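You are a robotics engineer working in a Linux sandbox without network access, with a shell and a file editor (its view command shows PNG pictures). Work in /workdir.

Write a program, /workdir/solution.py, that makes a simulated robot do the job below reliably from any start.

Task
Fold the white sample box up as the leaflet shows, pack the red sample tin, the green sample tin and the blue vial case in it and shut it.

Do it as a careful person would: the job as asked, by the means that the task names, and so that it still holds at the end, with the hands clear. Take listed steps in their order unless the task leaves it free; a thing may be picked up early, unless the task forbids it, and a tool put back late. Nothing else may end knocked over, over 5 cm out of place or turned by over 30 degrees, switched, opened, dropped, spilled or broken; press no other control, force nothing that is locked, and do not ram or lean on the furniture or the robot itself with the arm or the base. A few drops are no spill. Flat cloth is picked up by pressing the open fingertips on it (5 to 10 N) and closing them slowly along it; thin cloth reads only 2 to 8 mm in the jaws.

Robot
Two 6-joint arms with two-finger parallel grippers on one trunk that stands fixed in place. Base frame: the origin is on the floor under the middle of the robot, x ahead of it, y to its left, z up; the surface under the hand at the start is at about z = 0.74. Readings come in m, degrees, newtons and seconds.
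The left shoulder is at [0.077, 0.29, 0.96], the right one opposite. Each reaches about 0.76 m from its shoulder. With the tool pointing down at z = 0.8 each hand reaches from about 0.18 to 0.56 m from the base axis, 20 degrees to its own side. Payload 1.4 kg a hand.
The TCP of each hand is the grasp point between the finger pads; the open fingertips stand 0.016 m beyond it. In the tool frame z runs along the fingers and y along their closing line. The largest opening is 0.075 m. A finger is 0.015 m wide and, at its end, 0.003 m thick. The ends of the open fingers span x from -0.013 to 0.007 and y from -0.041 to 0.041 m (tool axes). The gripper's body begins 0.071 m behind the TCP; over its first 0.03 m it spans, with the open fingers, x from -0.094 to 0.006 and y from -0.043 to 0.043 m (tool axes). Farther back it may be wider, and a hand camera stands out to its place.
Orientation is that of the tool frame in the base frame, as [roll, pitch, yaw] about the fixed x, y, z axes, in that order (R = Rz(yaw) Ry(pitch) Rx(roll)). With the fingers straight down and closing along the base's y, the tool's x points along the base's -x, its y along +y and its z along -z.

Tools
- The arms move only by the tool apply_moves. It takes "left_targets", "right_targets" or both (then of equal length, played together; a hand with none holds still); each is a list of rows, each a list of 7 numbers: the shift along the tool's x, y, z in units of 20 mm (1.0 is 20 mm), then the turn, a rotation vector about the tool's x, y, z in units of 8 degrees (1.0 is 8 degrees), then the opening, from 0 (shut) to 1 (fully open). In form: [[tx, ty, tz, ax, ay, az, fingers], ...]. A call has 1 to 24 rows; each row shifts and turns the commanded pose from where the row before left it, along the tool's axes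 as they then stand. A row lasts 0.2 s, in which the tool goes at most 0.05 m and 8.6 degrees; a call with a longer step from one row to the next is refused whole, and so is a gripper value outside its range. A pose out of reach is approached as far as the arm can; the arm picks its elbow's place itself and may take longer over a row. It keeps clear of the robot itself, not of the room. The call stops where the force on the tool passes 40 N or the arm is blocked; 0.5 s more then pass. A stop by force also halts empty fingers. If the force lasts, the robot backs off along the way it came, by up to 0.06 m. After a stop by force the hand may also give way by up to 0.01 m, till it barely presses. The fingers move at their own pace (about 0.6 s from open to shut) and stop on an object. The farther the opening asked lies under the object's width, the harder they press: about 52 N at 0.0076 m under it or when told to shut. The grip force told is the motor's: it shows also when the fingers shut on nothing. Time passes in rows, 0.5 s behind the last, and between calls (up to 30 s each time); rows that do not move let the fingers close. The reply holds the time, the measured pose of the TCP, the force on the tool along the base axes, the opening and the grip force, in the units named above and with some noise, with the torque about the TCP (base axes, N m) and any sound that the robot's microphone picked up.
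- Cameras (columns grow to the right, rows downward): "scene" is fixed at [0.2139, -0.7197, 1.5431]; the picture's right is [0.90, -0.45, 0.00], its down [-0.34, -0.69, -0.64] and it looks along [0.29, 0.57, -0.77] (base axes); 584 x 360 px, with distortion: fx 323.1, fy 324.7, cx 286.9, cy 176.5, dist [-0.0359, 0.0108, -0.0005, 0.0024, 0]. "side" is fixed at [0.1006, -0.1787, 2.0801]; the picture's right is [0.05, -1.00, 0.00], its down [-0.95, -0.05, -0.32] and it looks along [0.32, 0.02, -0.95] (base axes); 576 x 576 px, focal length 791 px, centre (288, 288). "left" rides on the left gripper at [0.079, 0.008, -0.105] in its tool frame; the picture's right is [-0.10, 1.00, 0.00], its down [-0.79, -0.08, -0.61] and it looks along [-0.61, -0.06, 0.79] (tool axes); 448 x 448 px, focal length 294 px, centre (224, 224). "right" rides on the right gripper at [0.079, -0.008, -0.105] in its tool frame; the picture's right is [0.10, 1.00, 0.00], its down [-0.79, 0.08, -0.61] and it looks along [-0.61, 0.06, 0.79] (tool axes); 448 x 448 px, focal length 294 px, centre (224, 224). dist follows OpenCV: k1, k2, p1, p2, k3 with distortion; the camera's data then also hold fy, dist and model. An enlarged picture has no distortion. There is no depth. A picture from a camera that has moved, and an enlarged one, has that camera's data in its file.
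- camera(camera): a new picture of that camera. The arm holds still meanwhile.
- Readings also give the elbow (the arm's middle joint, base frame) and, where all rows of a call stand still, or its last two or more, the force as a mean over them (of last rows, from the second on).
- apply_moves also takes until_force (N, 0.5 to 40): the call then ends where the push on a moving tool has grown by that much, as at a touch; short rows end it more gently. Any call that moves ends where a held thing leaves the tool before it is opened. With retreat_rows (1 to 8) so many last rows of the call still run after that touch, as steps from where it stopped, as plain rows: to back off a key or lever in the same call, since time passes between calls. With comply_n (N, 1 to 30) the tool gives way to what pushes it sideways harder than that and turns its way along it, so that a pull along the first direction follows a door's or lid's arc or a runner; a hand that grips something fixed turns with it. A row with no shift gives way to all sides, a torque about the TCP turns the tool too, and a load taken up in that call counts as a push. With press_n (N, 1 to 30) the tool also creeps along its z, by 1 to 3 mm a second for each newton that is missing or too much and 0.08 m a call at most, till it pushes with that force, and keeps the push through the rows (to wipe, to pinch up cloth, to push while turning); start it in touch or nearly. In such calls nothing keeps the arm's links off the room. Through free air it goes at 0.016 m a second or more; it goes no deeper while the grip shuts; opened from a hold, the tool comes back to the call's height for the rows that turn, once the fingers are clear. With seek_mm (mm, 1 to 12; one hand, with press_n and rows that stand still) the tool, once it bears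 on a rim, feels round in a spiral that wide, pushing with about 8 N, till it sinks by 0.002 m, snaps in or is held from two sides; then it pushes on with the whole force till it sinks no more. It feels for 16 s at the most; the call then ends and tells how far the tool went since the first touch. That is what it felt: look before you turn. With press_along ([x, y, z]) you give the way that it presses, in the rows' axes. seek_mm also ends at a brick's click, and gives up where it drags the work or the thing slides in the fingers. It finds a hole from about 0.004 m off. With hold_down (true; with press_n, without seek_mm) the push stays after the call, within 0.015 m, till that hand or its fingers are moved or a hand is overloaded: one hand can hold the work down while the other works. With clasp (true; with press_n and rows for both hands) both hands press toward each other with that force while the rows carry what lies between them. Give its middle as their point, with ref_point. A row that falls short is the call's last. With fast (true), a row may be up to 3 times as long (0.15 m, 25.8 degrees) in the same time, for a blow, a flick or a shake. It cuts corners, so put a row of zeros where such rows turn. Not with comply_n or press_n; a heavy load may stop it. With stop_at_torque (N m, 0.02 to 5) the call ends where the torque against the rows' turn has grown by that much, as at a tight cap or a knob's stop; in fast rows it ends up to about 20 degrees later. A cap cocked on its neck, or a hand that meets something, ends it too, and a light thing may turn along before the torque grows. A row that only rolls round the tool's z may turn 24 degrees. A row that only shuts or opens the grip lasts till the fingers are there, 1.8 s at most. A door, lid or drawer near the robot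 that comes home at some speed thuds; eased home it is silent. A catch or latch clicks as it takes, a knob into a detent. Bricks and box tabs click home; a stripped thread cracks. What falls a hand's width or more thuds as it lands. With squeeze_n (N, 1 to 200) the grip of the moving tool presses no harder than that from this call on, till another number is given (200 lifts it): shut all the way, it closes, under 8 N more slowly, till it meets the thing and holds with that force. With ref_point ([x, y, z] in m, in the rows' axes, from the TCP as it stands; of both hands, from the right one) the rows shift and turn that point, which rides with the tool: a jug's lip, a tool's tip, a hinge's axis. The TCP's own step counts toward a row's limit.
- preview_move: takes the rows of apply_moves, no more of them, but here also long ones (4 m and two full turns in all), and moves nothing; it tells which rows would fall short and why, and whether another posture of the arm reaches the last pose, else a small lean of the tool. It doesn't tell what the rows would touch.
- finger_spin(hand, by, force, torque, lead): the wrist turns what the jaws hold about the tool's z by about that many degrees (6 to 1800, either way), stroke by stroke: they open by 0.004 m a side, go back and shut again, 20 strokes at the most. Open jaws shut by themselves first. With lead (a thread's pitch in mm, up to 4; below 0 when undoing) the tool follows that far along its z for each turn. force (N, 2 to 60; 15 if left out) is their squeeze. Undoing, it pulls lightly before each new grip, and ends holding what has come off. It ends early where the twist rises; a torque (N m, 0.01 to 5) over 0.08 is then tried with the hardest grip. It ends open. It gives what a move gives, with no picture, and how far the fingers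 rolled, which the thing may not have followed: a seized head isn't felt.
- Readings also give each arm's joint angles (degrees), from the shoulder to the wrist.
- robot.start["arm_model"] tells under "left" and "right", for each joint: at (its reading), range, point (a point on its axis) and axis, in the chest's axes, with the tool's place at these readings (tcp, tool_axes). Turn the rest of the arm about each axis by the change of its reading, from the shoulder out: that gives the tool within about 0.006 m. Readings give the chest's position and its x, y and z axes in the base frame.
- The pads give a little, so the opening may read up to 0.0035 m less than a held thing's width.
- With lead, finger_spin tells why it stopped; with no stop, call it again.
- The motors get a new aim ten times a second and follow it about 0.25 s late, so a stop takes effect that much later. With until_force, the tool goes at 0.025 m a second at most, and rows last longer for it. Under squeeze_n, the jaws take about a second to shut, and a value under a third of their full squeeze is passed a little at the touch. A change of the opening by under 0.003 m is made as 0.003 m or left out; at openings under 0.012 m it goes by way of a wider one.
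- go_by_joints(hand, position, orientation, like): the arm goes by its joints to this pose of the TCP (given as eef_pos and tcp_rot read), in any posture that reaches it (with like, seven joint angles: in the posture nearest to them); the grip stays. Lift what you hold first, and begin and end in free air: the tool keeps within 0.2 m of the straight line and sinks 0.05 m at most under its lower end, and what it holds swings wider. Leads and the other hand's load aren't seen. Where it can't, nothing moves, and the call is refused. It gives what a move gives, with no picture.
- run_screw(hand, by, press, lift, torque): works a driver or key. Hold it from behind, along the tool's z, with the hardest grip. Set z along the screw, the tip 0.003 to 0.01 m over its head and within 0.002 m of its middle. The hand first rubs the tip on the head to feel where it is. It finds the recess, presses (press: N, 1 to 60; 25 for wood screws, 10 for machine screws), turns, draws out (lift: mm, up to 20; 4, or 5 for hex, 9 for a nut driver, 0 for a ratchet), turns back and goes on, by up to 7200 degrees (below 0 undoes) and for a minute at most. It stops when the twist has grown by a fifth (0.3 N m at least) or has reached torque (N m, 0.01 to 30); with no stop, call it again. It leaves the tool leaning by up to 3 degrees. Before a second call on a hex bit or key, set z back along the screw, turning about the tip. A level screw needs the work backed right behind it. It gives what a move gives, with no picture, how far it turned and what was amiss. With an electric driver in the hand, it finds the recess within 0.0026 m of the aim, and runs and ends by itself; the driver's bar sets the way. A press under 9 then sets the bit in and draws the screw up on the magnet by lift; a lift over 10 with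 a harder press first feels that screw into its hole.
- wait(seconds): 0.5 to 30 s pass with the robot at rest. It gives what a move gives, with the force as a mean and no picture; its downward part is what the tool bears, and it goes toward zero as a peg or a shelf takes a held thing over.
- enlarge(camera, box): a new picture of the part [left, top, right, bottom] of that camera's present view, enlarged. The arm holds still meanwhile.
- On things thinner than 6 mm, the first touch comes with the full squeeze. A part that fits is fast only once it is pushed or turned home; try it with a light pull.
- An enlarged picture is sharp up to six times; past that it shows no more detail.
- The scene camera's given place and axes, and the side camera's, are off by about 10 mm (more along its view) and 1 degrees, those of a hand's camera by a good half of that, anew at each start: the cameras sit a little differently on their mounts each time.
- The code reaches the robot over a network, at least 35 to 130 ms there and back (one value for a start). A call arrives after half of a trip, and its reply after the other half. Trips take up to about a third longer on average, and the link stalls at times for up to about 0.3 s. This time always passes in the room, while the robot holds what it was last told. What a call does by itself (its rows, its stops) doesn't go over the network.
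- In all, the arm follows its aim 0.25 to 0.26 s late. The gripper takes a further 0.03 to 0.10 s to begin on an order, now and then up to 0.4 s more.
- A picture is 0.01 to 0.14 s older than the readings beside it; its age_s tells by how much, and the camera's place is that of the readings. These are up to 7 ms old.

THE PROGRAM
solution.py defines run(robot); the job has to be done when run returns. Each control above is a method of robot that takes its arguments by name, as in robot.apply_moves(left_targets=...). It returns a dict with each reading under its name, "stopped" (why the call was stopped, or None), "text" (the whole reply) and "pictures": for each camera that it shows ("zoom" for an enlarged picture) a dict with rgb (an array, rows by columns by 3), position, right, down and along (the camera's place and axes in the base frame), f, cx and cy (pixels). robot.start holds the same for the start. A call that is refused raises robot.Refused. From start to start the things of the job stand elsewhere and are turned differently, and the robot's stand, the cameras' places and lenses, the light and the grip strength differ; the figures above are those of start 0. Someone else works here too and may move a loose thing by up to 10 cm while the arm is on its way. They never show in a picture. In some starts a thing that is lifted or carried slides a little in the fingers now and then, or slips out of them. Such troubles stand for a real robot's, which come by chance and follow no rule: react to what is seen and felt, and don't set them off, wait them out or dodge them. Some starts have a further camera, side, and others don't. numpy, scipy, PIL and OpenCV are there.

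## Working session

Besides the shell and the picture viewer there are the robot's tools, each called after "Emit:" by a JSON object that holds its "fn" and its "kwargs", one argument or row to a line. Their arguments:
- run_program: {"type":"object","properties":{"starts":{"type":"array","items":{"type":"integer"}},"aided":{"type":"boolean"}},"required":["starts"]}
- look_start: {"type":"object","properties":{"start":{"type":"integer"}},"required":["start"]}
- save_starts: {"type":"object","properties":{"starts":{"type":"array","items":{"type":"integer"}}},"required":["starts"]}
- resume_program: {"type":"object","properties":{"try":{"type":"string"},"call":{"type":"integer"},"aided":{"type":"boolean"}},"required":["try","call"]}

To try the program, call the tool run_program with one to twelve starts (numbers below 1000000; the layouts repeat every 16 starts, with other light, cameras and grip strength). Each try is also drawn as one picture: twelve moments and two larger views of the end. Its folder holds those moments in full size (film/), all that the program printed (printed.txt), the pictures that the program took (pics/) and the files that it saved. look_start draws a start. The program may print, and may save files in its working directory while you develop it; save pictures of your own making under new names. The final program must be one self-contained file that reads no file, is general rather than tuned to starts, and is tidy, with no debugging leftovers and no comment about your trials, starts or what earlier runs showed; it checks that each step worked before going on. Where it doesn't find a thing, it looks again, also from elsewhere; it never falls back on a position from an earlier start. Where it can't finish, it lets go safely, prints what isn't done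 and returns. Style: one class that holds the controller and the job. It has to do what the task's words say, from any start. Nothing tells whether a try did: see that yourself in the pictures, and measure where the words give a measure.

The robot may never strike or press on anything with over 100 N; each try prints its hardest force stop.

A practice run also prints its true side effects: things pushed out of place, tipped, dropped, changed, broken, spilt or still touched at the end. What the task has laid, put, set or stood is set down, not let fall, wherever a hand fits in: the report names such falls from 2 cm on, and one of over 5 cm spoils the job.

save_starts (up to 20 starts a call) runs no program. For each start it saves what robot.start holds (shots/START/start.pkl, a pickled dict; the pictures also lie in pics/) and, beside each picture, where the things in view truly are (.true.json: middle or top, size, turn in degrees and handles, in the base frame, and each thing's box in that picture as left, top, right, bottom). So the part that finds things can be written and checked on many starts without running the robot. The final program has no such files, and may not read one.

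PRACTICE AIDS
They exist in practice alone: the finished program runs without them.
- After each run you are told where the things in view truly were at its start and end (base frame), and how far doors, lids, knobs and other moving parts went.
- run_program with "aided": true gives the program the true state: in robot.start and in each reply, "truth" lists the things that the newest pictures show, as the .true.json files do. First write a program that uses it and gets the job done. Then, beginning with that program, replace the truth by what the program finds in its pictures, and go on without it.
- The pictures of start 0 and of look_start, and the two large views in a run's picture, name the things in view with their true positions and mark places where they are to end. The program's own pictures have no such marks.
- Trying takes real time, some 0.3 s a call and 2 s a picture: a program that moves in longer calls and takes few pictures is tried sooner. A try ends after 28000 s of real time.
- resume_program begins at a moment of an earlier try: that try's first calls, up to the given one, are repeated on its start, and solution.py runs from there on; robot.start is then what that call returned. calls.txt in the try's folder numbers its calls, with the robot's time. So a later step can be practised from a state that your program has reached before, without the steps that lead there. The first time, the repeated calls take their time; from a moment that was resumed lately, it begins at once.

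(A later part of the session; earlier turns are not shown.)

```bash
cd /workdir && ls && wc -l src/* && grep -n "" runs/090_start152/dbg.txt | tail -60 | cut -c1-220
```

```text
bites.py
cal.pkl
chk_scene.py
d0.txt
d1.txt
dev.py
dry.py
dry2.py
ed.py
exp
final.sh
fix1.py
fix2.py
fix3.py
fix4.py
gerr.py
jumps.py
kin.py
last.sh
layouts.npy
lg.sh
lib0.py
lib1.py
mk.sh
mont.py
off.py
old
pics
plan16.png
plan16.py
pst.py
reg.py
regc.py
rl.py
runs
shots
solution.py
src
start0
stops.py
sw.sh
t1.py
t2.py
v
vis.py
wrap.py
   228 src/a_geom.py
   261 src/b_vision.py
   395 src/c_ctl.py
   341 src/d_fold.py
   149 src/e_lid.py
   234 src/f_items.py
   179 src/g_job.py
   100 src/x_dbg.py
  1887 total
114:146 leg 143 r [ 52.8 -46.3  31.2] e [-6.1 -0.3  1. ] r [-0.2  1.5  0.3] F [9.1 1.7 5.3] w 0.0 g 39 fbe=-5 ffe=-5 fs=138 fw=29 nbe=-39 nfe=-39 | d [-4.6 13.2 -1.7 1.4] t0
115:147 leg 160 r [ 48.2 -46.9  22.9] e [-2.8 -1.9  4. ] r [-0.1  0.5 -0.2] F [ 6.   0.9 14. ] w 0.0 g 39 fbe=-28 ffe=-28 fs=147 fw=29 nbe=-39 nfe=-39 | d [-4.6 13.2 -1.7 1.4] t0
116:148 peak r [ 42.7 -47.2  13.6] e [-8.3 -2.2 -5.3] r [-0.5  1.2  0.1] F [ 1.1 -1.  12.3] w 0.0 g 40 fbe=-76 ffe=-76 fs=160 nbe=-39 nfe=-39 | d [-4.6 13.2 -1.7 1.4] t0
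117:150 look r ok 139 - 15 dp [0.3 1.  1.4] dr [ 0.2 -0.   0.8] fs=92(38, 1) ffe=-40(31, 0) fbe=-40(28, 9)
118:MARK 16 call 150 t=308
119:== 150 t=308 raise the near side fbe=-40 ffe=-40 fs=92 fw=29 nbe=-39 nfe=-39 | d [-5. 12. -1.7 2.2] t0
120:MARK 17 call 150 t=308
121:== 150 t=308 find the items again fbe=-40 ffe=-40 fs=92 fw=29 nbe=-39 nfe=-39 | d [-5. 12. -1.7 2.2] t0
122:154 items r [363.  230.2   4.5] y177 m0.6 T[352.  240.   -0.5 113.    0. ]; g [429.8 273.5  -3.1] y1 m0.6 T[413.  282.   -0.5 154.    0. ];
123:156 items b [575.7 255.4  -7.9] y140 m1.1 T[551.  266.   -0.5 -39.    0. ];
124:MARK 18 call 156 t=319
125:== 156 t=319 move the red sample tin out of the way ffe=-40 fw=29 flap=28 nbe=-39 nfe=-39 nw=25 | d [-5. 12. -1.7 2.2] t0
126:MARK 19 call 156 t=319
127:== 156 t=319 move the green sample tin out of the way ffe=-40 fw=29 flap=28 nbe=-39 nfe=-39 nw=25 | d [-5. 12. -1.7 2.2] t0
128:MARK 20 call 156 t=319
129:== 156 t=319 move the blue vial case out of the way ffe=-40 fw=29 flap=28 nbe=-39 nfe=-39 nw=25 | d [-5. 12. -1.7 2.2] t0
130:MARK 21 call 156 t=319
131:== 156 t=319 bring the box toward the left hand ffe=-40 fw=29 flap=28 nbe=-39 nfe=-39 nw=25 | d [-5. 12. -1.7 2.2] t0
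132:159 look r ok 114 - 36 dp [ 2.4 -0.3 -0.1] dr [-0.4 -0.3 -0.2] ns=89(0, 0)
133:160 gripped r [-86.2 -35.6  21.6] e [ 0.3 -0.6 -0.4] r [0.1 0.1 0.1] F [-1.9 -0.9  1.4] w 2.3 g 51 fbe=-40 fs=92 nbe=-39 nfe=-39 nw=25 | d [-2.8 12.6 -0.9 2.1] t0
134:163 look r ok 105 - 36 dp [-0.8  0.6 -0.6] dr [-0.3  0.   0.4] ns=89(0, 0)
135:MARK 22 call 163 t=333
136:== 163 t=333 break the crease of the inner wall fbe=-40 fs=92 nbe=-39 nfe=-39 nw=25 | d [-5.7 13.1 -0.9 1.3] t0
137:166 look l ok 134 - 25 dp [ 0.2 -2.4  1.2] dr [-0.8 -0.3  0.3] inner=0(63, 0)
138:170 bite inner 40 0 -2.0 l [-13.6 157.6  -0.6] e [-3.9 -4.  -2.6] r [-0.7  0.8 -0.8] F [-2.4  5.1 24.7] w 44.9 g 12 ffe=-40 fs=92 fw=29 flap=28 inner=1 nfe=-39 nw=25 | d [-6.8 11.6 -1.  1.6] t0
139:172 roll l [-14.4 147.8  14.2] e [-4.4 -7.3 -2.7] r [-1.5  1.1  0.3] F [-3.2  4.1 21.5] w 43.3 g 13 ffe=-40 flap=28 inner=41 nfe=-39 nw=25 top=2 | d [-6.8 11.6 -1.  1.6] t0
140:175 look l ok 136 - 24 dp [-0.1  3.1  0.9] dr [-0.  -0.2  0. ] inner=18(63, 0)
141:MARK 23 call 175 t=362
142:== 175 t=362 fold in the far back ear ffe=-40 fw=29 flap=28 inner=19 nfe=-39 nw=25 | d [-7.5 13.6 -1.  1.6] t0
143:178 look l ok 162 - 20 dp [0.3 0.3 0.3] dr [-0.1  0.   0.1] 
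144:182 look r ok 120 - 2 dp [-0.9 -1.7 -1.1] dr [ 0.1 -0.  -0.2] fs=91(19, 0) fbe=-40(34, 2)
145:185 ear held r [  85.2 -117.3   27.2] e [-1.4 -1.1 -3.8] r [-0.1  0.1 -0.1] F [2.9 0.4 0. ] w 2.3 g 22 ffe=-40 fw=29 inner=19 nfe=-38 | d [-8.5 13.1 -2.  1.5] t0
146:188 ear peak r [ 69.1 -44.5  28.6] e [-4.4 -2.  -2.4] r [0.3 1.5 1.6] F [-5.6 -6.3  0.7] w 2.7 g 23 back=-1 fbe=156 ffe=-40 fw=29 front=1 inner=19 nbe=-39 nfe=-38 | d [-8.5 13.1 -0.  1.5] t1
147:192 look r ok 101 - 12 dp [-1.9  0.6 -0.5] dr [-0.   0.5  0.4] fbe=91(22, 11) fs=88(25, 1)
148:MARK 24 call 192 t=404
149:== 192 t=404 fold in the near back ear ffe=-40 fs=87 fw=29 front=1 inner=19 nfe=-38 | d [-8.7 13.6 -2.  1.7] t0
150:194 look r ok 153 - 7 dp [ 3.2  1.1 -0.3] dr [ 0.4  0.1 -0.1] ns=90(13, 1) nbe=-38(35, 2)
151:197 ear held r [ -81.4 -118.4   29.3] e [-0.2 -2.6 -1.7] r [-0.5  0.   0.1] F [-3.5 -0.4  1.3] w 2.3 g 21 ffe=-40 fs=87 front=1 inner=19 nbe=7 nfe=-38 nw=25 | d [-6.3 13.9 -2.4 1.9] t0
152:200 ear peak r [-70.9 -39.6  30.9] e [ 2.6  2.8 -0.1] r [ 0.3 -0.7 -0.2] F [ 3.7  3.8 -1.3] w 2.3 g 21 ffe=-40 fs=87 front=1 inner=19 nbe=159 nfe=-38 nw=25 | d [-6.3 13.9 -2.4 1.9] t0
153:203 look r ok 175 - 30 dp [-2.2  0.1 -0.2] dr [-0.1  0.2 -0.2] nbe=92(28, 9) ns=90(16, 3)
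154:MARK 25 call 203 t=432
155:== 203 t=432 fold in the far front ear ffe=-40 fs=87 front=1 inner=19 nbe=92 nfe=-38 nw=25 | d [-7. 14.2 -2.4 1.7] t0
156:207 look r ok 163 - 21 dp [ 1.2 -0.2  1.1] dr [ 0.1 -0.2 -0. ] 
157:== 208 t=444 MISHAP a pose is out of reach fs=87 fw=29 flap=28 inner=19 nbe=92 nfe=-38 nw=25 | d [-6.9 13.9 -2.4 1.7] t0
158:== 214 t=450 fold in the far front ear fs=87 fw=29 flap=28 inner=19 nbe=92 nfe=-38 nw=25 | d [-6.9 12.9 -1.4 1.7] t0
159:216 look r ok 165 - 23 dp [-0.4  1.2  0.1] dr [-0.   0.   0.2] 
160:220 look l ok 152 - 12 dp [-5.7  4.9 -4.1] dr [-0.2 -0.  -0. ] fs=86(0, 0) ffe=-40(38, 1)
161:== 220 t=464 MISHAP a pose is out of reach ffe=-40 fs=87 fw=29 front=1 inner=19 nbe=92 nw=25 | d [-13.4 20.1 -1.6  2.9] t0
162:== 225 t=471 fold in the far front ear ffe=-40 fs=87 fw=29 front=1 inner=19 nbe=92 nw=25 | d [-13.4 20.1 -1.6  2.9] t0
163:== 226 t=472 MISHAP a pose is out of reach ffe=-40 fs=87 fw=29 front=1 inner=19 nbe=92 nw=25 | d [-13.4 20.1 -1.6  2.9] t0
164:== 231 t=477 fold in the far front ear ffe=-40 fs=87 fw=29 front=1 inner=19 nbe=92 nw=25 | d [-13.4 20.1 -1.6  2.9] t0
165:== 232 t=478 MISHAP a pose is out of reach ffe=-40 fs=87 fw=29 front=1 inner=19 nbe=92 nw=25 | d [-13.4 20.1 -1.6  2.9] t0
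166:== 237 t=483 fold in the far front ear ffe=-40 fs=87 fw=29 front=1 inner=19 nbe=92 nw=25 | d [-13.4 20.1 -1.6  2.9] t0
167:== 237 t=483 MISHAP a pose is out of reach ffe=-40 fs=87 fw=29 front=1 inner=19 nbe=92 nw=25 | d [-13.4 20.1 -1.6  2.9] t0
168:== 242 t=488 fold in the far front ear ffe=-40 fs=87 fw=29 front=1 inner=19 nbe=92 nw=25 | d [-13.4 20.1 -1.6  2.9] t0
169:== 242 t=488 MISHAP a pose is out of reach ffe=-40 fs=87 fw=29 front=1 inner=19 nbe=92 nw=25 | d [-13.4 20.1 -1.6  2.9] t0
170:== 247 t=493 fold in the far front ear ffe=-40 fs=87 fw=29 front=1 inner=19 nbe=92 nw=25 | d [-13.4 20.1 -1.6  2.9] t0
171:== 247 t=493 MISHAP a pose is out of reach ffe=-40 fs=87 fw=29 front=1 inner=19 nbe=92 nw=25 | d [-13.4 20.1 -1.6  2.9] t0
172:== 252 t=498 fold in the far front ear ffe=-40 fs=87 fw=29 front=1 inner=19 nbe=92 nw=25 | d [-13.4 20.1 -1.6  2.9] t0
173:== 252 t=498 MISHAP a pose is out of reach ffe=-40 fs=87 fw=29 front=1 inner=19 nbe=92 nw=25 | d [-13.4 20.1 -1.6  2.9] t0
```

```bash
cd /workdir && cat src/c_ctl.py
```

```text
# ---------------------------------------------------------------- the controller and the job

# Each arm's error in the joints, true less read, as five terms a joint: zero offset, flex, drag by friction,
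# play, and a rest that fades with the posture. The estimate holds the box's x, y, z and yaw before them.
ERROR_MEAN = np.r_[np.zeros(12), np.full(6, -.12), np.zeros(12)]
ERROR_SPREAD = np.r_[1.5, 2.5, 3, 3, 2.5, 2, .01, .08, .2, .8, .7, .1, np.full(6, .07),
                     .01, .01, .01, .3, .5, .7, .2, .15, .2, .3, .35, .3]
SEARCH = [vec(x, y) for x in range(-100, 101, 25) for y in range(-100, 101, 25) if np.hypot(x, y) < 115]
MOST_STRAIN = 85.   # a command much farther from the hand than this counts as a blocked arm
STRETCHED = 46      # with the elbow straighter than this, the hand drifts from its readings for seconds after a move

PARKED = {LEFT: vec(310, 300, 900), RIGHT: vec(330, -330, 900)}
BEHIND_LID = vec(0, -280, 100)
LIFTED = 0, 9, 13, 17, 21, 25   # the folds at which the back wall may stay once the lid has been lifted
OVERVIEW = vec(0, 110, 190), tool(0, 50, -90), 0    # from here the left camera sees the whole box with its lid
SHOULDER = vec(77, 290)     # the left one, from above
# From where the left camera seeks the items (base frame), and the row in which they wait while the box is folded.
VANTAGES = [vec(300, 130, 960), vec(385, 30, 930), vec(400, 240, 950), vec(250, 260, 950), vec(320, -60, 915)]
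WAITING_ROW = 250
FREE_DEPTH = 592    # the leaflet stands beyond this x
# The room that the flat blank and the fingers at its edges take up.
ROOM = np.array(mirrored([(90, -345), (180, -260), (180, 0), (150, 20), (150, 150), (100, 205)]), np.float32)
# The ways to pinch a flat panel: the tilt added to its slant, and how far inside the crease the inner fingertip ends.
BITES = np.array([(0, -1), (1, -2.5), (-1, -.7)])
# Where the left hand holds the card down, how it is turned, and its force.
ON_BASE, ON_LID = ((0, 60), tool(0, 30, -70), 17), ((0, -150), tool(0, 32, -75), 23)
# How each lifted panel is swept: at which spot of its crease, with what turn and opening of the tool, how far the
# pushing fingertip stays from the card, the lean that the tool adds, the fold to reach, the force added for the ears,
# the fold to keep, and how the card is held meanwhile.
Sweep = namedtuple('Sweep', 'spot turn opening offset lean peak extra least holder')
SWEEPS = {'near side': Sweep((-86.5, -40), tool(85, 8, 0), 70, 1, 0, 154, 9, 85, ON_BASE),
          'far side': Sweep((86.5, -45), tool(0, 18, 50), 0, 8, 20, 160, 9, 85, ON_BASE),
          'near wing': Sweep((-82.3, -215), tool(85, 17, 60), 70, 1, 0, 161, 0, 92, ON_LID),
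          'far wing': Sweep((82.3, -205), tool(0, 18, 50), 0, 8, 20, 160, 0, 92, ON_LID),
          'flap': Sweep((0, -283.2), tool(0, 10, 90), 0, 3, 0, 116, 0, 58, ON_LID)}
# The panels of the double front wall, and where along it and with what turn the left hand rolls it.
WALL, ROLL_X, ROLL_TURN = ('front', 'top', 'inner'), -58, tool(0, 26, 180)


class Mishap(Exception):
    """A step went wrong; it may be tried again."""


class BoxJob:
    def __init__(self, robot):
        self.robot, self.state, self.cameras = robot, robot.start, list(robot.start['pictures'])
        self.mean = np.r_[0, 0, TABLE, 0, ERROR_MEAN, ERROR_MEAN]
        self.cov = np.diag(np.r_[15, 15, 3, 2, ERROR_SPREAD, ERROR_SPREAD] ** 2)
        self.folds = {name: 0. for name in NAMES[1:]}
        self.arms, self.items, self.edge, self.berth, self.held = {}, {}, None, None, None
        self.round, self.stopped, self.lost, self.taken_from = 0, False, False, None
        for k, hand in enumerate((LEFT, RIGHT)):
            chain = make_chain(robot.start['arm_model'][hand], vec(*robot.start['chest position']))
            self.arms[hand] = Record(chain=chain, terms=slice(4 + 30 * k, 34 + 30 * k), drag=np.zeros(6),
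                                     seen_at=chain.at, mount=None, tips=[None, None], eye=None,
                                     opening=FULL_OPENING, holds=None)
            self.find_mount(hand, make_view(robot.start['pictures'][hand]))
            self.resync(hand)

    # ------------------------------------------------------------ readings

    def call(self, control, **arguments):
        reply = getattr(self.robot, control)(**arguments)
        if 'left_eef_pos' in reply:
            self.state = reply
        return reply

    def read_pose(self, hand):
        return (vec(*self.state[hand + '_eef_pos']) * 1000,
                Rotation.from_euler('xyz', self.state[hand + '_tcp_rot'], degrees=True).as_matrix())

    def width(self, hand):
        return self.state[hand + '_width'] * 1000

    def grip(self, hand):
        return self.state[hand + '_grip_force']

    def read_joints(self, hand):
        angles = vec(*self.state[hand + '_joint angles'])[JOINTS]
        return inverse(self.arms[hand].chain, *self.read_pose(hand), angles, 5)[0]

    def error_terms(self, arm, q):
        """The matrix that takes an arm's part of the estimate to its joints' errors at the angles q."""
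        torques = gravity_torques(arm.chain, q)
        terms = np.ones(6), torques - USUAL_TORQUES, arm.drag, np.tanh(torques / .05), np.full(6, self.likeness(arm, q))
        return np.hstack([np.diag(term) for term in terms])

    @staticmethod
    def likeness(arm, q):
        return np.exp(-norm((q - arm.seen_at) * (1, 1, 1, 1, 1, .4)) / 60)

    def box_frame(self, mean=None):
        mean = self.mean if mean is None else mean
        return mean[:3], rz(mean[3])

    def to_box(self, place, turn):
        origin, axes = self.box_frame()
        return (place - origin) @ axes, axes.T @ turn

    def to_base(self, place, turn):
        origin, axes = self.box_frame()
        return origin + axes @ place, axes @ turn

    def true_pose(self, hand, q=None):
        """Where the fingers' end is taken to be, in the base frame."""
        arm = self.arms[hand]
        q = self.read_joints(hand) if q is None else q
        tcp, turn = forward(arm.chain, q + self.error_terms(arm, q) @ self.mean[arm.terms])[:2]
        return tcp + turn @ TIP, turn

    def tip(self, hand):
        """Where the fingers' end is taken to be, in the box's frame."""
        return self.to_box(*self.true_pose(hand))

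    def lag(self, hand):
        """From where the fingers' end is to where it was sent."""
        return self.aim(hand)[0] - self.tip(hand)[0]

    # ------------------------------------------------------------ motion

    def resync(self, hand):
        """Takes the measured pose as the commanded one, as the robot does after a stop."""
        arm = self.arms[hand]
        arm.command, arm.q = self.read_pose(hand), self.read_joints(hand)
        arm.drag, arm.strain, arm.trim, arm.load = np.zeros(6), np.zeros(6), np.zeros(6), push()

    def take_over(self, hand):
        """Sets the robot's commanded pose to a known one: that which the hand has now, in free air."""
        self.resync(hand)
        with suppress(self.robot.Refused):
            self.call('go_by_joints', hand=hand, position=self.state[hand + '_eef_pos'],
                      orientation=self.state[hand + '_tcp_rot'], like=self.state[hand + '_joint angles'])

    def aim(self, hand):
        """The pose that the hand was last sent to, in the box's frame, its opening and its load."""
        arm = self.arms[hand]
        return (*self.to_box(*self.true_pose(hand, arm.q)), arm.opening, arm.load)

    def command_for(self, arm, place, turn, load):
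        """The pose to command so that the fingers' end truly comes to a pose in the box's frame and exerts a load."""
        place, turn = self.to_base(place, turn)
        error = self.error_terms(arm, arm.q) @ self.mean[arm.terms]
        q, miss = inverse(arm.chain, place - turn @ TIP, turn, arm.q + error, 16)
        excess = q - np.clip(q, arm.chain.range[0] + error + 1, arm.chain.range[1] + error - 1)
        if miss > 3 or np.abs(excess).max() > 8:
            raise Mishap('a pose is out of reach')
        for _ in range(3 * excess.any()):   # at a joint's limit the tool's turn gives way, not its place
            tcp, turn, jacobian, _ = forward(arm.chain, q - excess)
            q[:3] += np.linalg.lstsq(jacobian[:3, :3], place - turn @ TIP - tcp, rcond=.05)[0]
        q = q - excess
        force, torque = load.reshape(2, 3) @ self.box_frame()[1].T
        jacobian = forward(arm.chain, q)[2]
        strain = (np.degrees(jacobian[:3]).T @ force / 1000
                  + jacobian[3:].T @ (torque + np.cross(turn @ TIP, force) / 1000)) / STIFFNESS
        strain *= MOST_STRAIN / max(norm(jacobian[:3] @ strain), MOST_STRAIN)
        q = q - self.error_terms(arm, q - error) @ self.mean[arm.terms]
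        change = q - arm.q + .1 * (strain - arm.strain)
        arm.load, arm.strain = load, strain
        arm.drag, arm.q = np.clip(arm.drag + np.sign(change) * np.maximum(np.abs(change) - .02, 0) / .08, -1, 1), q
        friction = DEAD_BAND + LOADED_BAND * (np.abs(gravity_torques(arm.chain, q)) - USUAL_TORQUES)
        return forward(arm.chain, np.clip(q + strain + friction * arm.drag + arm.trim, *arm.chain.range))[:2]

    def posture(self, hand, place, turn):
        """The true joint angles for a pose in the box's frame, and by how many millimetres they miss it."""
        chain, (place, turn) = self.arms[hand].chain, self.to_base(place, turn)
        return inverse(chain, place - turn @ TIP, turn, chain.at, 30)

    def leeway(self, hand, *stations):
        """By how many degrees the joints stay within their ranges at the worst of these stations."""
        arm, least = self.arms[hand], np.inf
        for station in stations:
            q, miss = self.posture(hand, *station[:2])
            q = q - self.error_terms(arm, q) @ self.mean[arm.terms]
            least = min(least, (q - arm.chain.range[0]).min(), (arm.chain.range[1] - q).min(),
                        q[2] / 2 - 14, 40 - 40 * miss)
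        return least

    def move(self, paths, step=25, swing=6, rest=0, mend=None, **options):
        """Takes each hand through its stations (place, turn, opening, load; None keeps one); both pass theirs together.

        With mend, that share of the joints' present lag is added to the commands; without it, such additions fade.
        Returns the replies' text, which tells what was heard.
        """
        before = {hand: Record(**vars(arm)) for hand, arm in self.arms.items()}
        paths = {hand: self.complete(hand, path, max(map(len, paths.values()))) for hand, path in paths.items()}
        for hand in paths if mend else ():
            arm = self.arms[hand]
            arm.trim = .75 * arm.trim + mend * np.clip(arm.q - self.read_joints(hand), -5, 5)
        try:
            rows, ends = self.plan(paths, step, swing, rest, 1 if mend else .6)
        except Mishap:
            for hand, arm in before.items():
                vars(self.arms[hand]).update(vars(arm))
            raise
        heard = ''
        for first in range(0, ends[-1], 24):
            targets = {hand + '_targets': rows[hand][first:first + 24] for hand in rows}
            reply = self.call('apply_moves', **targets, **options)
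            heard += reply['text']
            trouble = reply['stopped'] or next((f'{key}: {reply[key]}' for key in reply if 'out of reach' in key), None)
            if trouble:
                pressing = {hand: [self.aim(hand)]
                            for hand, arm in self.arms.items() if hand not in rows and arm.load.any()}
                for hand in self.arms if reply['stopped'] else rows:
                    self.resync(hand)
                self.stopped, left = True, re.search(r'row (\d+).*left the tool', trouble)
                if not left or self.held:
                    raise Mishap(f'a move was cut short ({trouble})')
                # The robot also stops where a panel of the box passes out from between the fingers.
                if pressing:
                    self.move(pressing, rest=1)
                done = np.searchsorted(ends[:-1], first + int(left[1]))
                return heard + self.move({hand: path[done + 1:] for hand, path in paths.items()},
                                         step, swing, rest, mend, **options)
        return heard

    def complete(self, hand, path, count):
        """The hand's present aim, then that many stations with nothing left out."""
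        stations = [self.aim(hand)]
        for station in [*path, *[()] * (count - len(path))]:
            station = (*(station if isinstance(station, tuple) else (station,)), None, None, None, None)
            stations.append(tuple(old if new is None else new for old, new in zip(stations[-1], station)))
        return stations

    def plan(self, paths, step, swing, rest, fading):
        """Each hand's rows for complete paths, and after how many of them each station is reached."""
        rows, ends = {hand: [] for hand in paths}, []
        for k in range(1, max(map(len, paths.values()))):
            legs = {hand: (path[k - 1], path[k], rotvec(path[k - 1][1].T @ path[k][1])) for hand, path in paths.items()}
            openings = {hand: path[k][2] for hand, path in paths.items()}
            count = max(int(max(.1, norm(goal[0] - start[0]) / step, norm(turn) / swing,
                                norm(goal[3][:3] - start[3][:3]) / 5) - .02) + 1
                        for start, goal, turn in legs.values())
            for part in np.arange(1, count + 1) / count:
                for hand in paths:
                    self.arms[hand].trim = self.arms[hand].trim * fading
                self.add_rows(rows, openings, {hand: self.command_for(
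                    self.arms[hand], start[0] + (goal[0] - start[0]) * part, start[1] @ rot(turn * part),
                    start[3] + (goal[3] - start[3]) * part) for hand, (start, goal, turn) in legs.items()})
            ends.append(max(map(len, rows.values())))
        for _ in range(rest):
            self.add_rows(rows, openings, {hand: self.arms[hand].command for hand in paths})
        return rows, [*ends[:-1], ends[-1] + rest]

    def add_rows(self, rows, openings, poses):
        """Appends to each hand's rows as many as the longest way to these commanded poses needs."""
        ways = {hand: (place - self.arms[hand].command[0], rotvec(self.arms[hand].command[1].T @ turn))
                for hand, (place, turn) in poses.items()}
        count = max(int(max(norm(shift) / 49, norm(turn) / 8.5)) + 1 for shift, turn in ways.values())
        for hand, (shift, turn) in ways.items():
            arm = self.arms[hand]
            for k in range(count):
                axes = arm.command[1] @ rot(turn * k / count)
                rows[hand].append([*(shift @ axes / count / 20).tolist(), *(turn / count / 8).tolist(),
                                   float(np.clip(openings[hand] / FULL_OPENING, 0, 1))])
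            arm.command, arm.opening = poses[hand], openings[hand]

    def clench(self, hand, opening, squeeze=200):
        """Moves the fingers alone and waits till they are there."""
        self.arms[hand].opening = opening
        self.call('apply_moves', **{hand + '_targets': [[0.] * 6 + [opening / FULL_OPENING]]}, squeeze_n=squeeze)

    def travel(self, hand, place, turn, opening, height=85, rest=1):
        """Takes a hand to a pose by way of a height at which it passes over the box."""
        start, before = self.aim(hand)[:2]
        start, above = vec(*start[:2], max(start[2], height)), vec(*place[:2], max(place[2] + 15, height))
        path = [(start, None, None, push()), (above, turn, opening), place + 15 * UP, place + 6 * UP, place]
        if norm(rotvec(before.T @ turn)) > 100:     # a wide turn has to go the way that the joints can
            q = (self.posture(hand, start, before)[0] + self.posture(hand, above, turn)[0]) / 2
            tcp, halfway = self.to_box(*forward(self.arms[hand].chain, q)[:2])
            middle = tcp + halfway @ TIP
            path.insert(1, (vec(*middle[:2], max(middle[2], (start[2] + above[2]) / 2)), halfway))
        self.move({hand: path}, step=35, swing=8.3, rest=rest)

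    # ------------------------------------------------------------ calibration

    def loosen_box(self, shift, turn):
        """Tells the estimate that the box may have moved by about so much."""
        self.cov[:4, :4] += np.diag(vec(shift, shift, 0, turn) ** 2)

    def find_mount(self, hand, view):
        """Notes where the hand's camera is said to sit and, once both open fingertips show, where it truly sits."""
        arm = self.arms[hand]
        if arm.mount is None:
            tcp, turn = self.read_pose(hand)
            arm.mount = Record(eye=(view.eye - tcp) @ turn, turn=turn.T @ view.turn)
        if arm.eye is None and self.width(hand) > 70:
            arm.tips = [find_tip(view, arm.mount, self.width(hand), side) or known
                        for side, known in zip((-1, 1), arm.tips)]
            arm.eye = find_eye(arm.tips, arm.mount) if all(arm.tips) else None

    def snap(self, hand):
        """A picture of a hand's camera, and the joint angles that the readings gave for it."""
        arm = self.arms[hand]
        if min(arm.q[2], arm.seen_at[2]) < STRETCHED + 4:
            self.call('wait', seconds=2.5)
        view = make_view(self.call('camera', camera=hand)['pictures'][hand])
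        self.find_mount(hand, view)
        if arm.eye is None:
            raise Mishap('the camera does not make out its fingertips')
        turn = view.turn @ arm.mount.turn.T
        return view, inverse(arm.chain, view.eye - turn @ arm.mount.eye, turn, self.read_joints(hand), 5)[0]

    def camera_pose(self, hand, q):
        """The axes and the eye of a hand's camera in the base frame."""
        arm = self.arms[hand]
        place, turn = self.true_pose(hand, q)
        return turn @ arm.mount.turn, place + turn @ (arm.eye - TIP)

    def look(self, hand, loose=None, guesses=({},), wide=False):
        """Fits the box to a hand's picture, and so mends the estimate and the loose folds (name: spread).

        The fit sets out from each of the guesses, which are folds that differ from those believed.
        With wide, the box is also sought all round where that fit explains the picture badly.
        """
        arm, loose = self.arms[hand], loose or {}
        view, q = self.snap(hand)
        view.dark &= own_shape(view, arm.eye, arm.mount.turn, self.width(hand))     # shadows are as dark as the fingers
        rest, kept = np.arange(arm.terms.stop - 6, arm.terms.stop), self.likeness(arm, q) * .9
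        self.mean[rest] *= kept
        self.cov[rest] *= kept
        self.cov[:, rest] *= kept
        self.cov[rest, rest] += (1 - kept ** 2) * ERROR_SPREAD[-6:] ** 2
        arm.seen_at = q
        fit = self.fit_box(arm, view, q, self.cov, loose, guesses)
        if wide and len(fit.fitting) < max(25, 1.5 * len(fit.missing)):
            cov = self.cov + np.diag(np.r_[60, 60, 0, 10, np.zeros(60)] ** 2)
            moved = self.fit_box(arm, view, q, cov, loose, guesses[:1], SEARCH)
            fit = moved if moved.score > max(fit.score, 20) + 30 else fit
        fit.view, fit.good = view, len(fit.fitting) > max(25, .6 * len(fit.missing))
        self.lost = not fit.good
        if fit.good:
            self.folds, self.mean, self.cov = fit.folds, fit.mean, fit.new_cov
        return fit

    def fit_box(self, arm, view, q, cov, loose, guesses, shifts=None):
        """The best fit from these guesses and shifts of the box, with the estimate that follows from it."""
        terms = self.error_terms(arm, q)
        tcp, turn, jacobian, _ = forward(arm.chain, q + terms @ self.mean[arm.terms])
        # How the tool's pose about its TCP, as seen from the box, changes with the estimate.
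        effect = np.zeros((6, len(self.mean)))
        effect[:, arm.terms], effect[:3, :3] = jacobian @ terms, -np.eye(3)
        effect[:, 3] = -np.r_[np.radians(np.cross(UP, tcp - self.mean[:3])), UP]
        spread = effect @ cov @ effect.T + np.diag(vec(.3, .3, .3, .1, .1, .1) ** 2)
        root = np.linalg.cholesky(spread)

        def model(folds, x):
            change = root @ x[:6]
            axes = rot(change[3:]) @ turn
            eye, camera = self.to_box(tcp + change[:3] + axes @ arm.eye, axes @ arm.mount.turn)
            return {**folds, **{name: folds[name] + loose[name] * v for name, v in zip(loose, x[6:])}}, camera, eye

        if shifts is None:
            doubt = (2.5 * np.sqrt(np.trace(spread[:3, :3])) + 5 * np.sqrt(np.trace(spread[3:, 3:]))
                     + 2 * max(loose.values(), default=0))
            reaches = [reach for reach in (70, 50, 30, 20, 14, 8) if reach < doubt + 10]
            starts = [(reaches[k:], np.zeros(6)) for k in range(min(3, len(reaches)))]
        else:
            starts = [((40, 28, 18, 10), np.linalg.solve(root, effect[:, :2] @ shift)) for shift in shifts]
        fit, best = None, -np.inf
        for guess in guesses:
            for reaches, x in starts:
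                found = fit_edges(view, partial(model, {**self.folds, **guess}), (*reaches, 5, 3, 3),
                                  np.r_[x, np.zeros(len(loose))])
                missed = sum(support(found, name)[1] for name in guess)
                merit = found.score - 3 * (guess is not guesses[0]) - .5 * missed
                if merit > best:
                    fit, best = found, merit
        gain = cov @ effect.T @ np.linalg.inv(root).T
        fit.mean, fit.new_cov = self.mean + gain @ fit.x[:6], cov - gain @ (np.eye(6) - fit.cov[:6, :6]) @ gain.T
        return fit

    def approach(self, hand, place, turn, opening, loose=None, guesses=({},), height=85):
        """Takes a hand to a place above the box and looks, till it is there by what it sees."""
        for _ in range(3):
            self.travel(hand, place, turn, opening, height)
            fit = self.look(hand, loose, guesses, wide=not self.arms[OTHER[hand]].load.any())
            if not fit.good:
                raise Mishap('the box is not where it was')
            if norm(self.tip(hand)[0] - place) < 18:
                return fit
            height = place[2]
        raise Mishap('the hand does not get to its place')

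    def guesses(self, name, others):
        """Guesses for a fold: as believed, or one of these other angles."""
        return [{name: self.folds[name]}, *({name: fold} for fold in others if abs(fold - self.folds[name]) >= 3)]

    def gauge(self, hand, name, others=(), **loose):
        """Measures a fold, which is as believed or near one of the other angles."""
        if not self.look(hand, {name: 5, **loose}, self.guesses(name, others)).good:
            raise Mishap('the box is not where it was')
        return self.folds[name]
```

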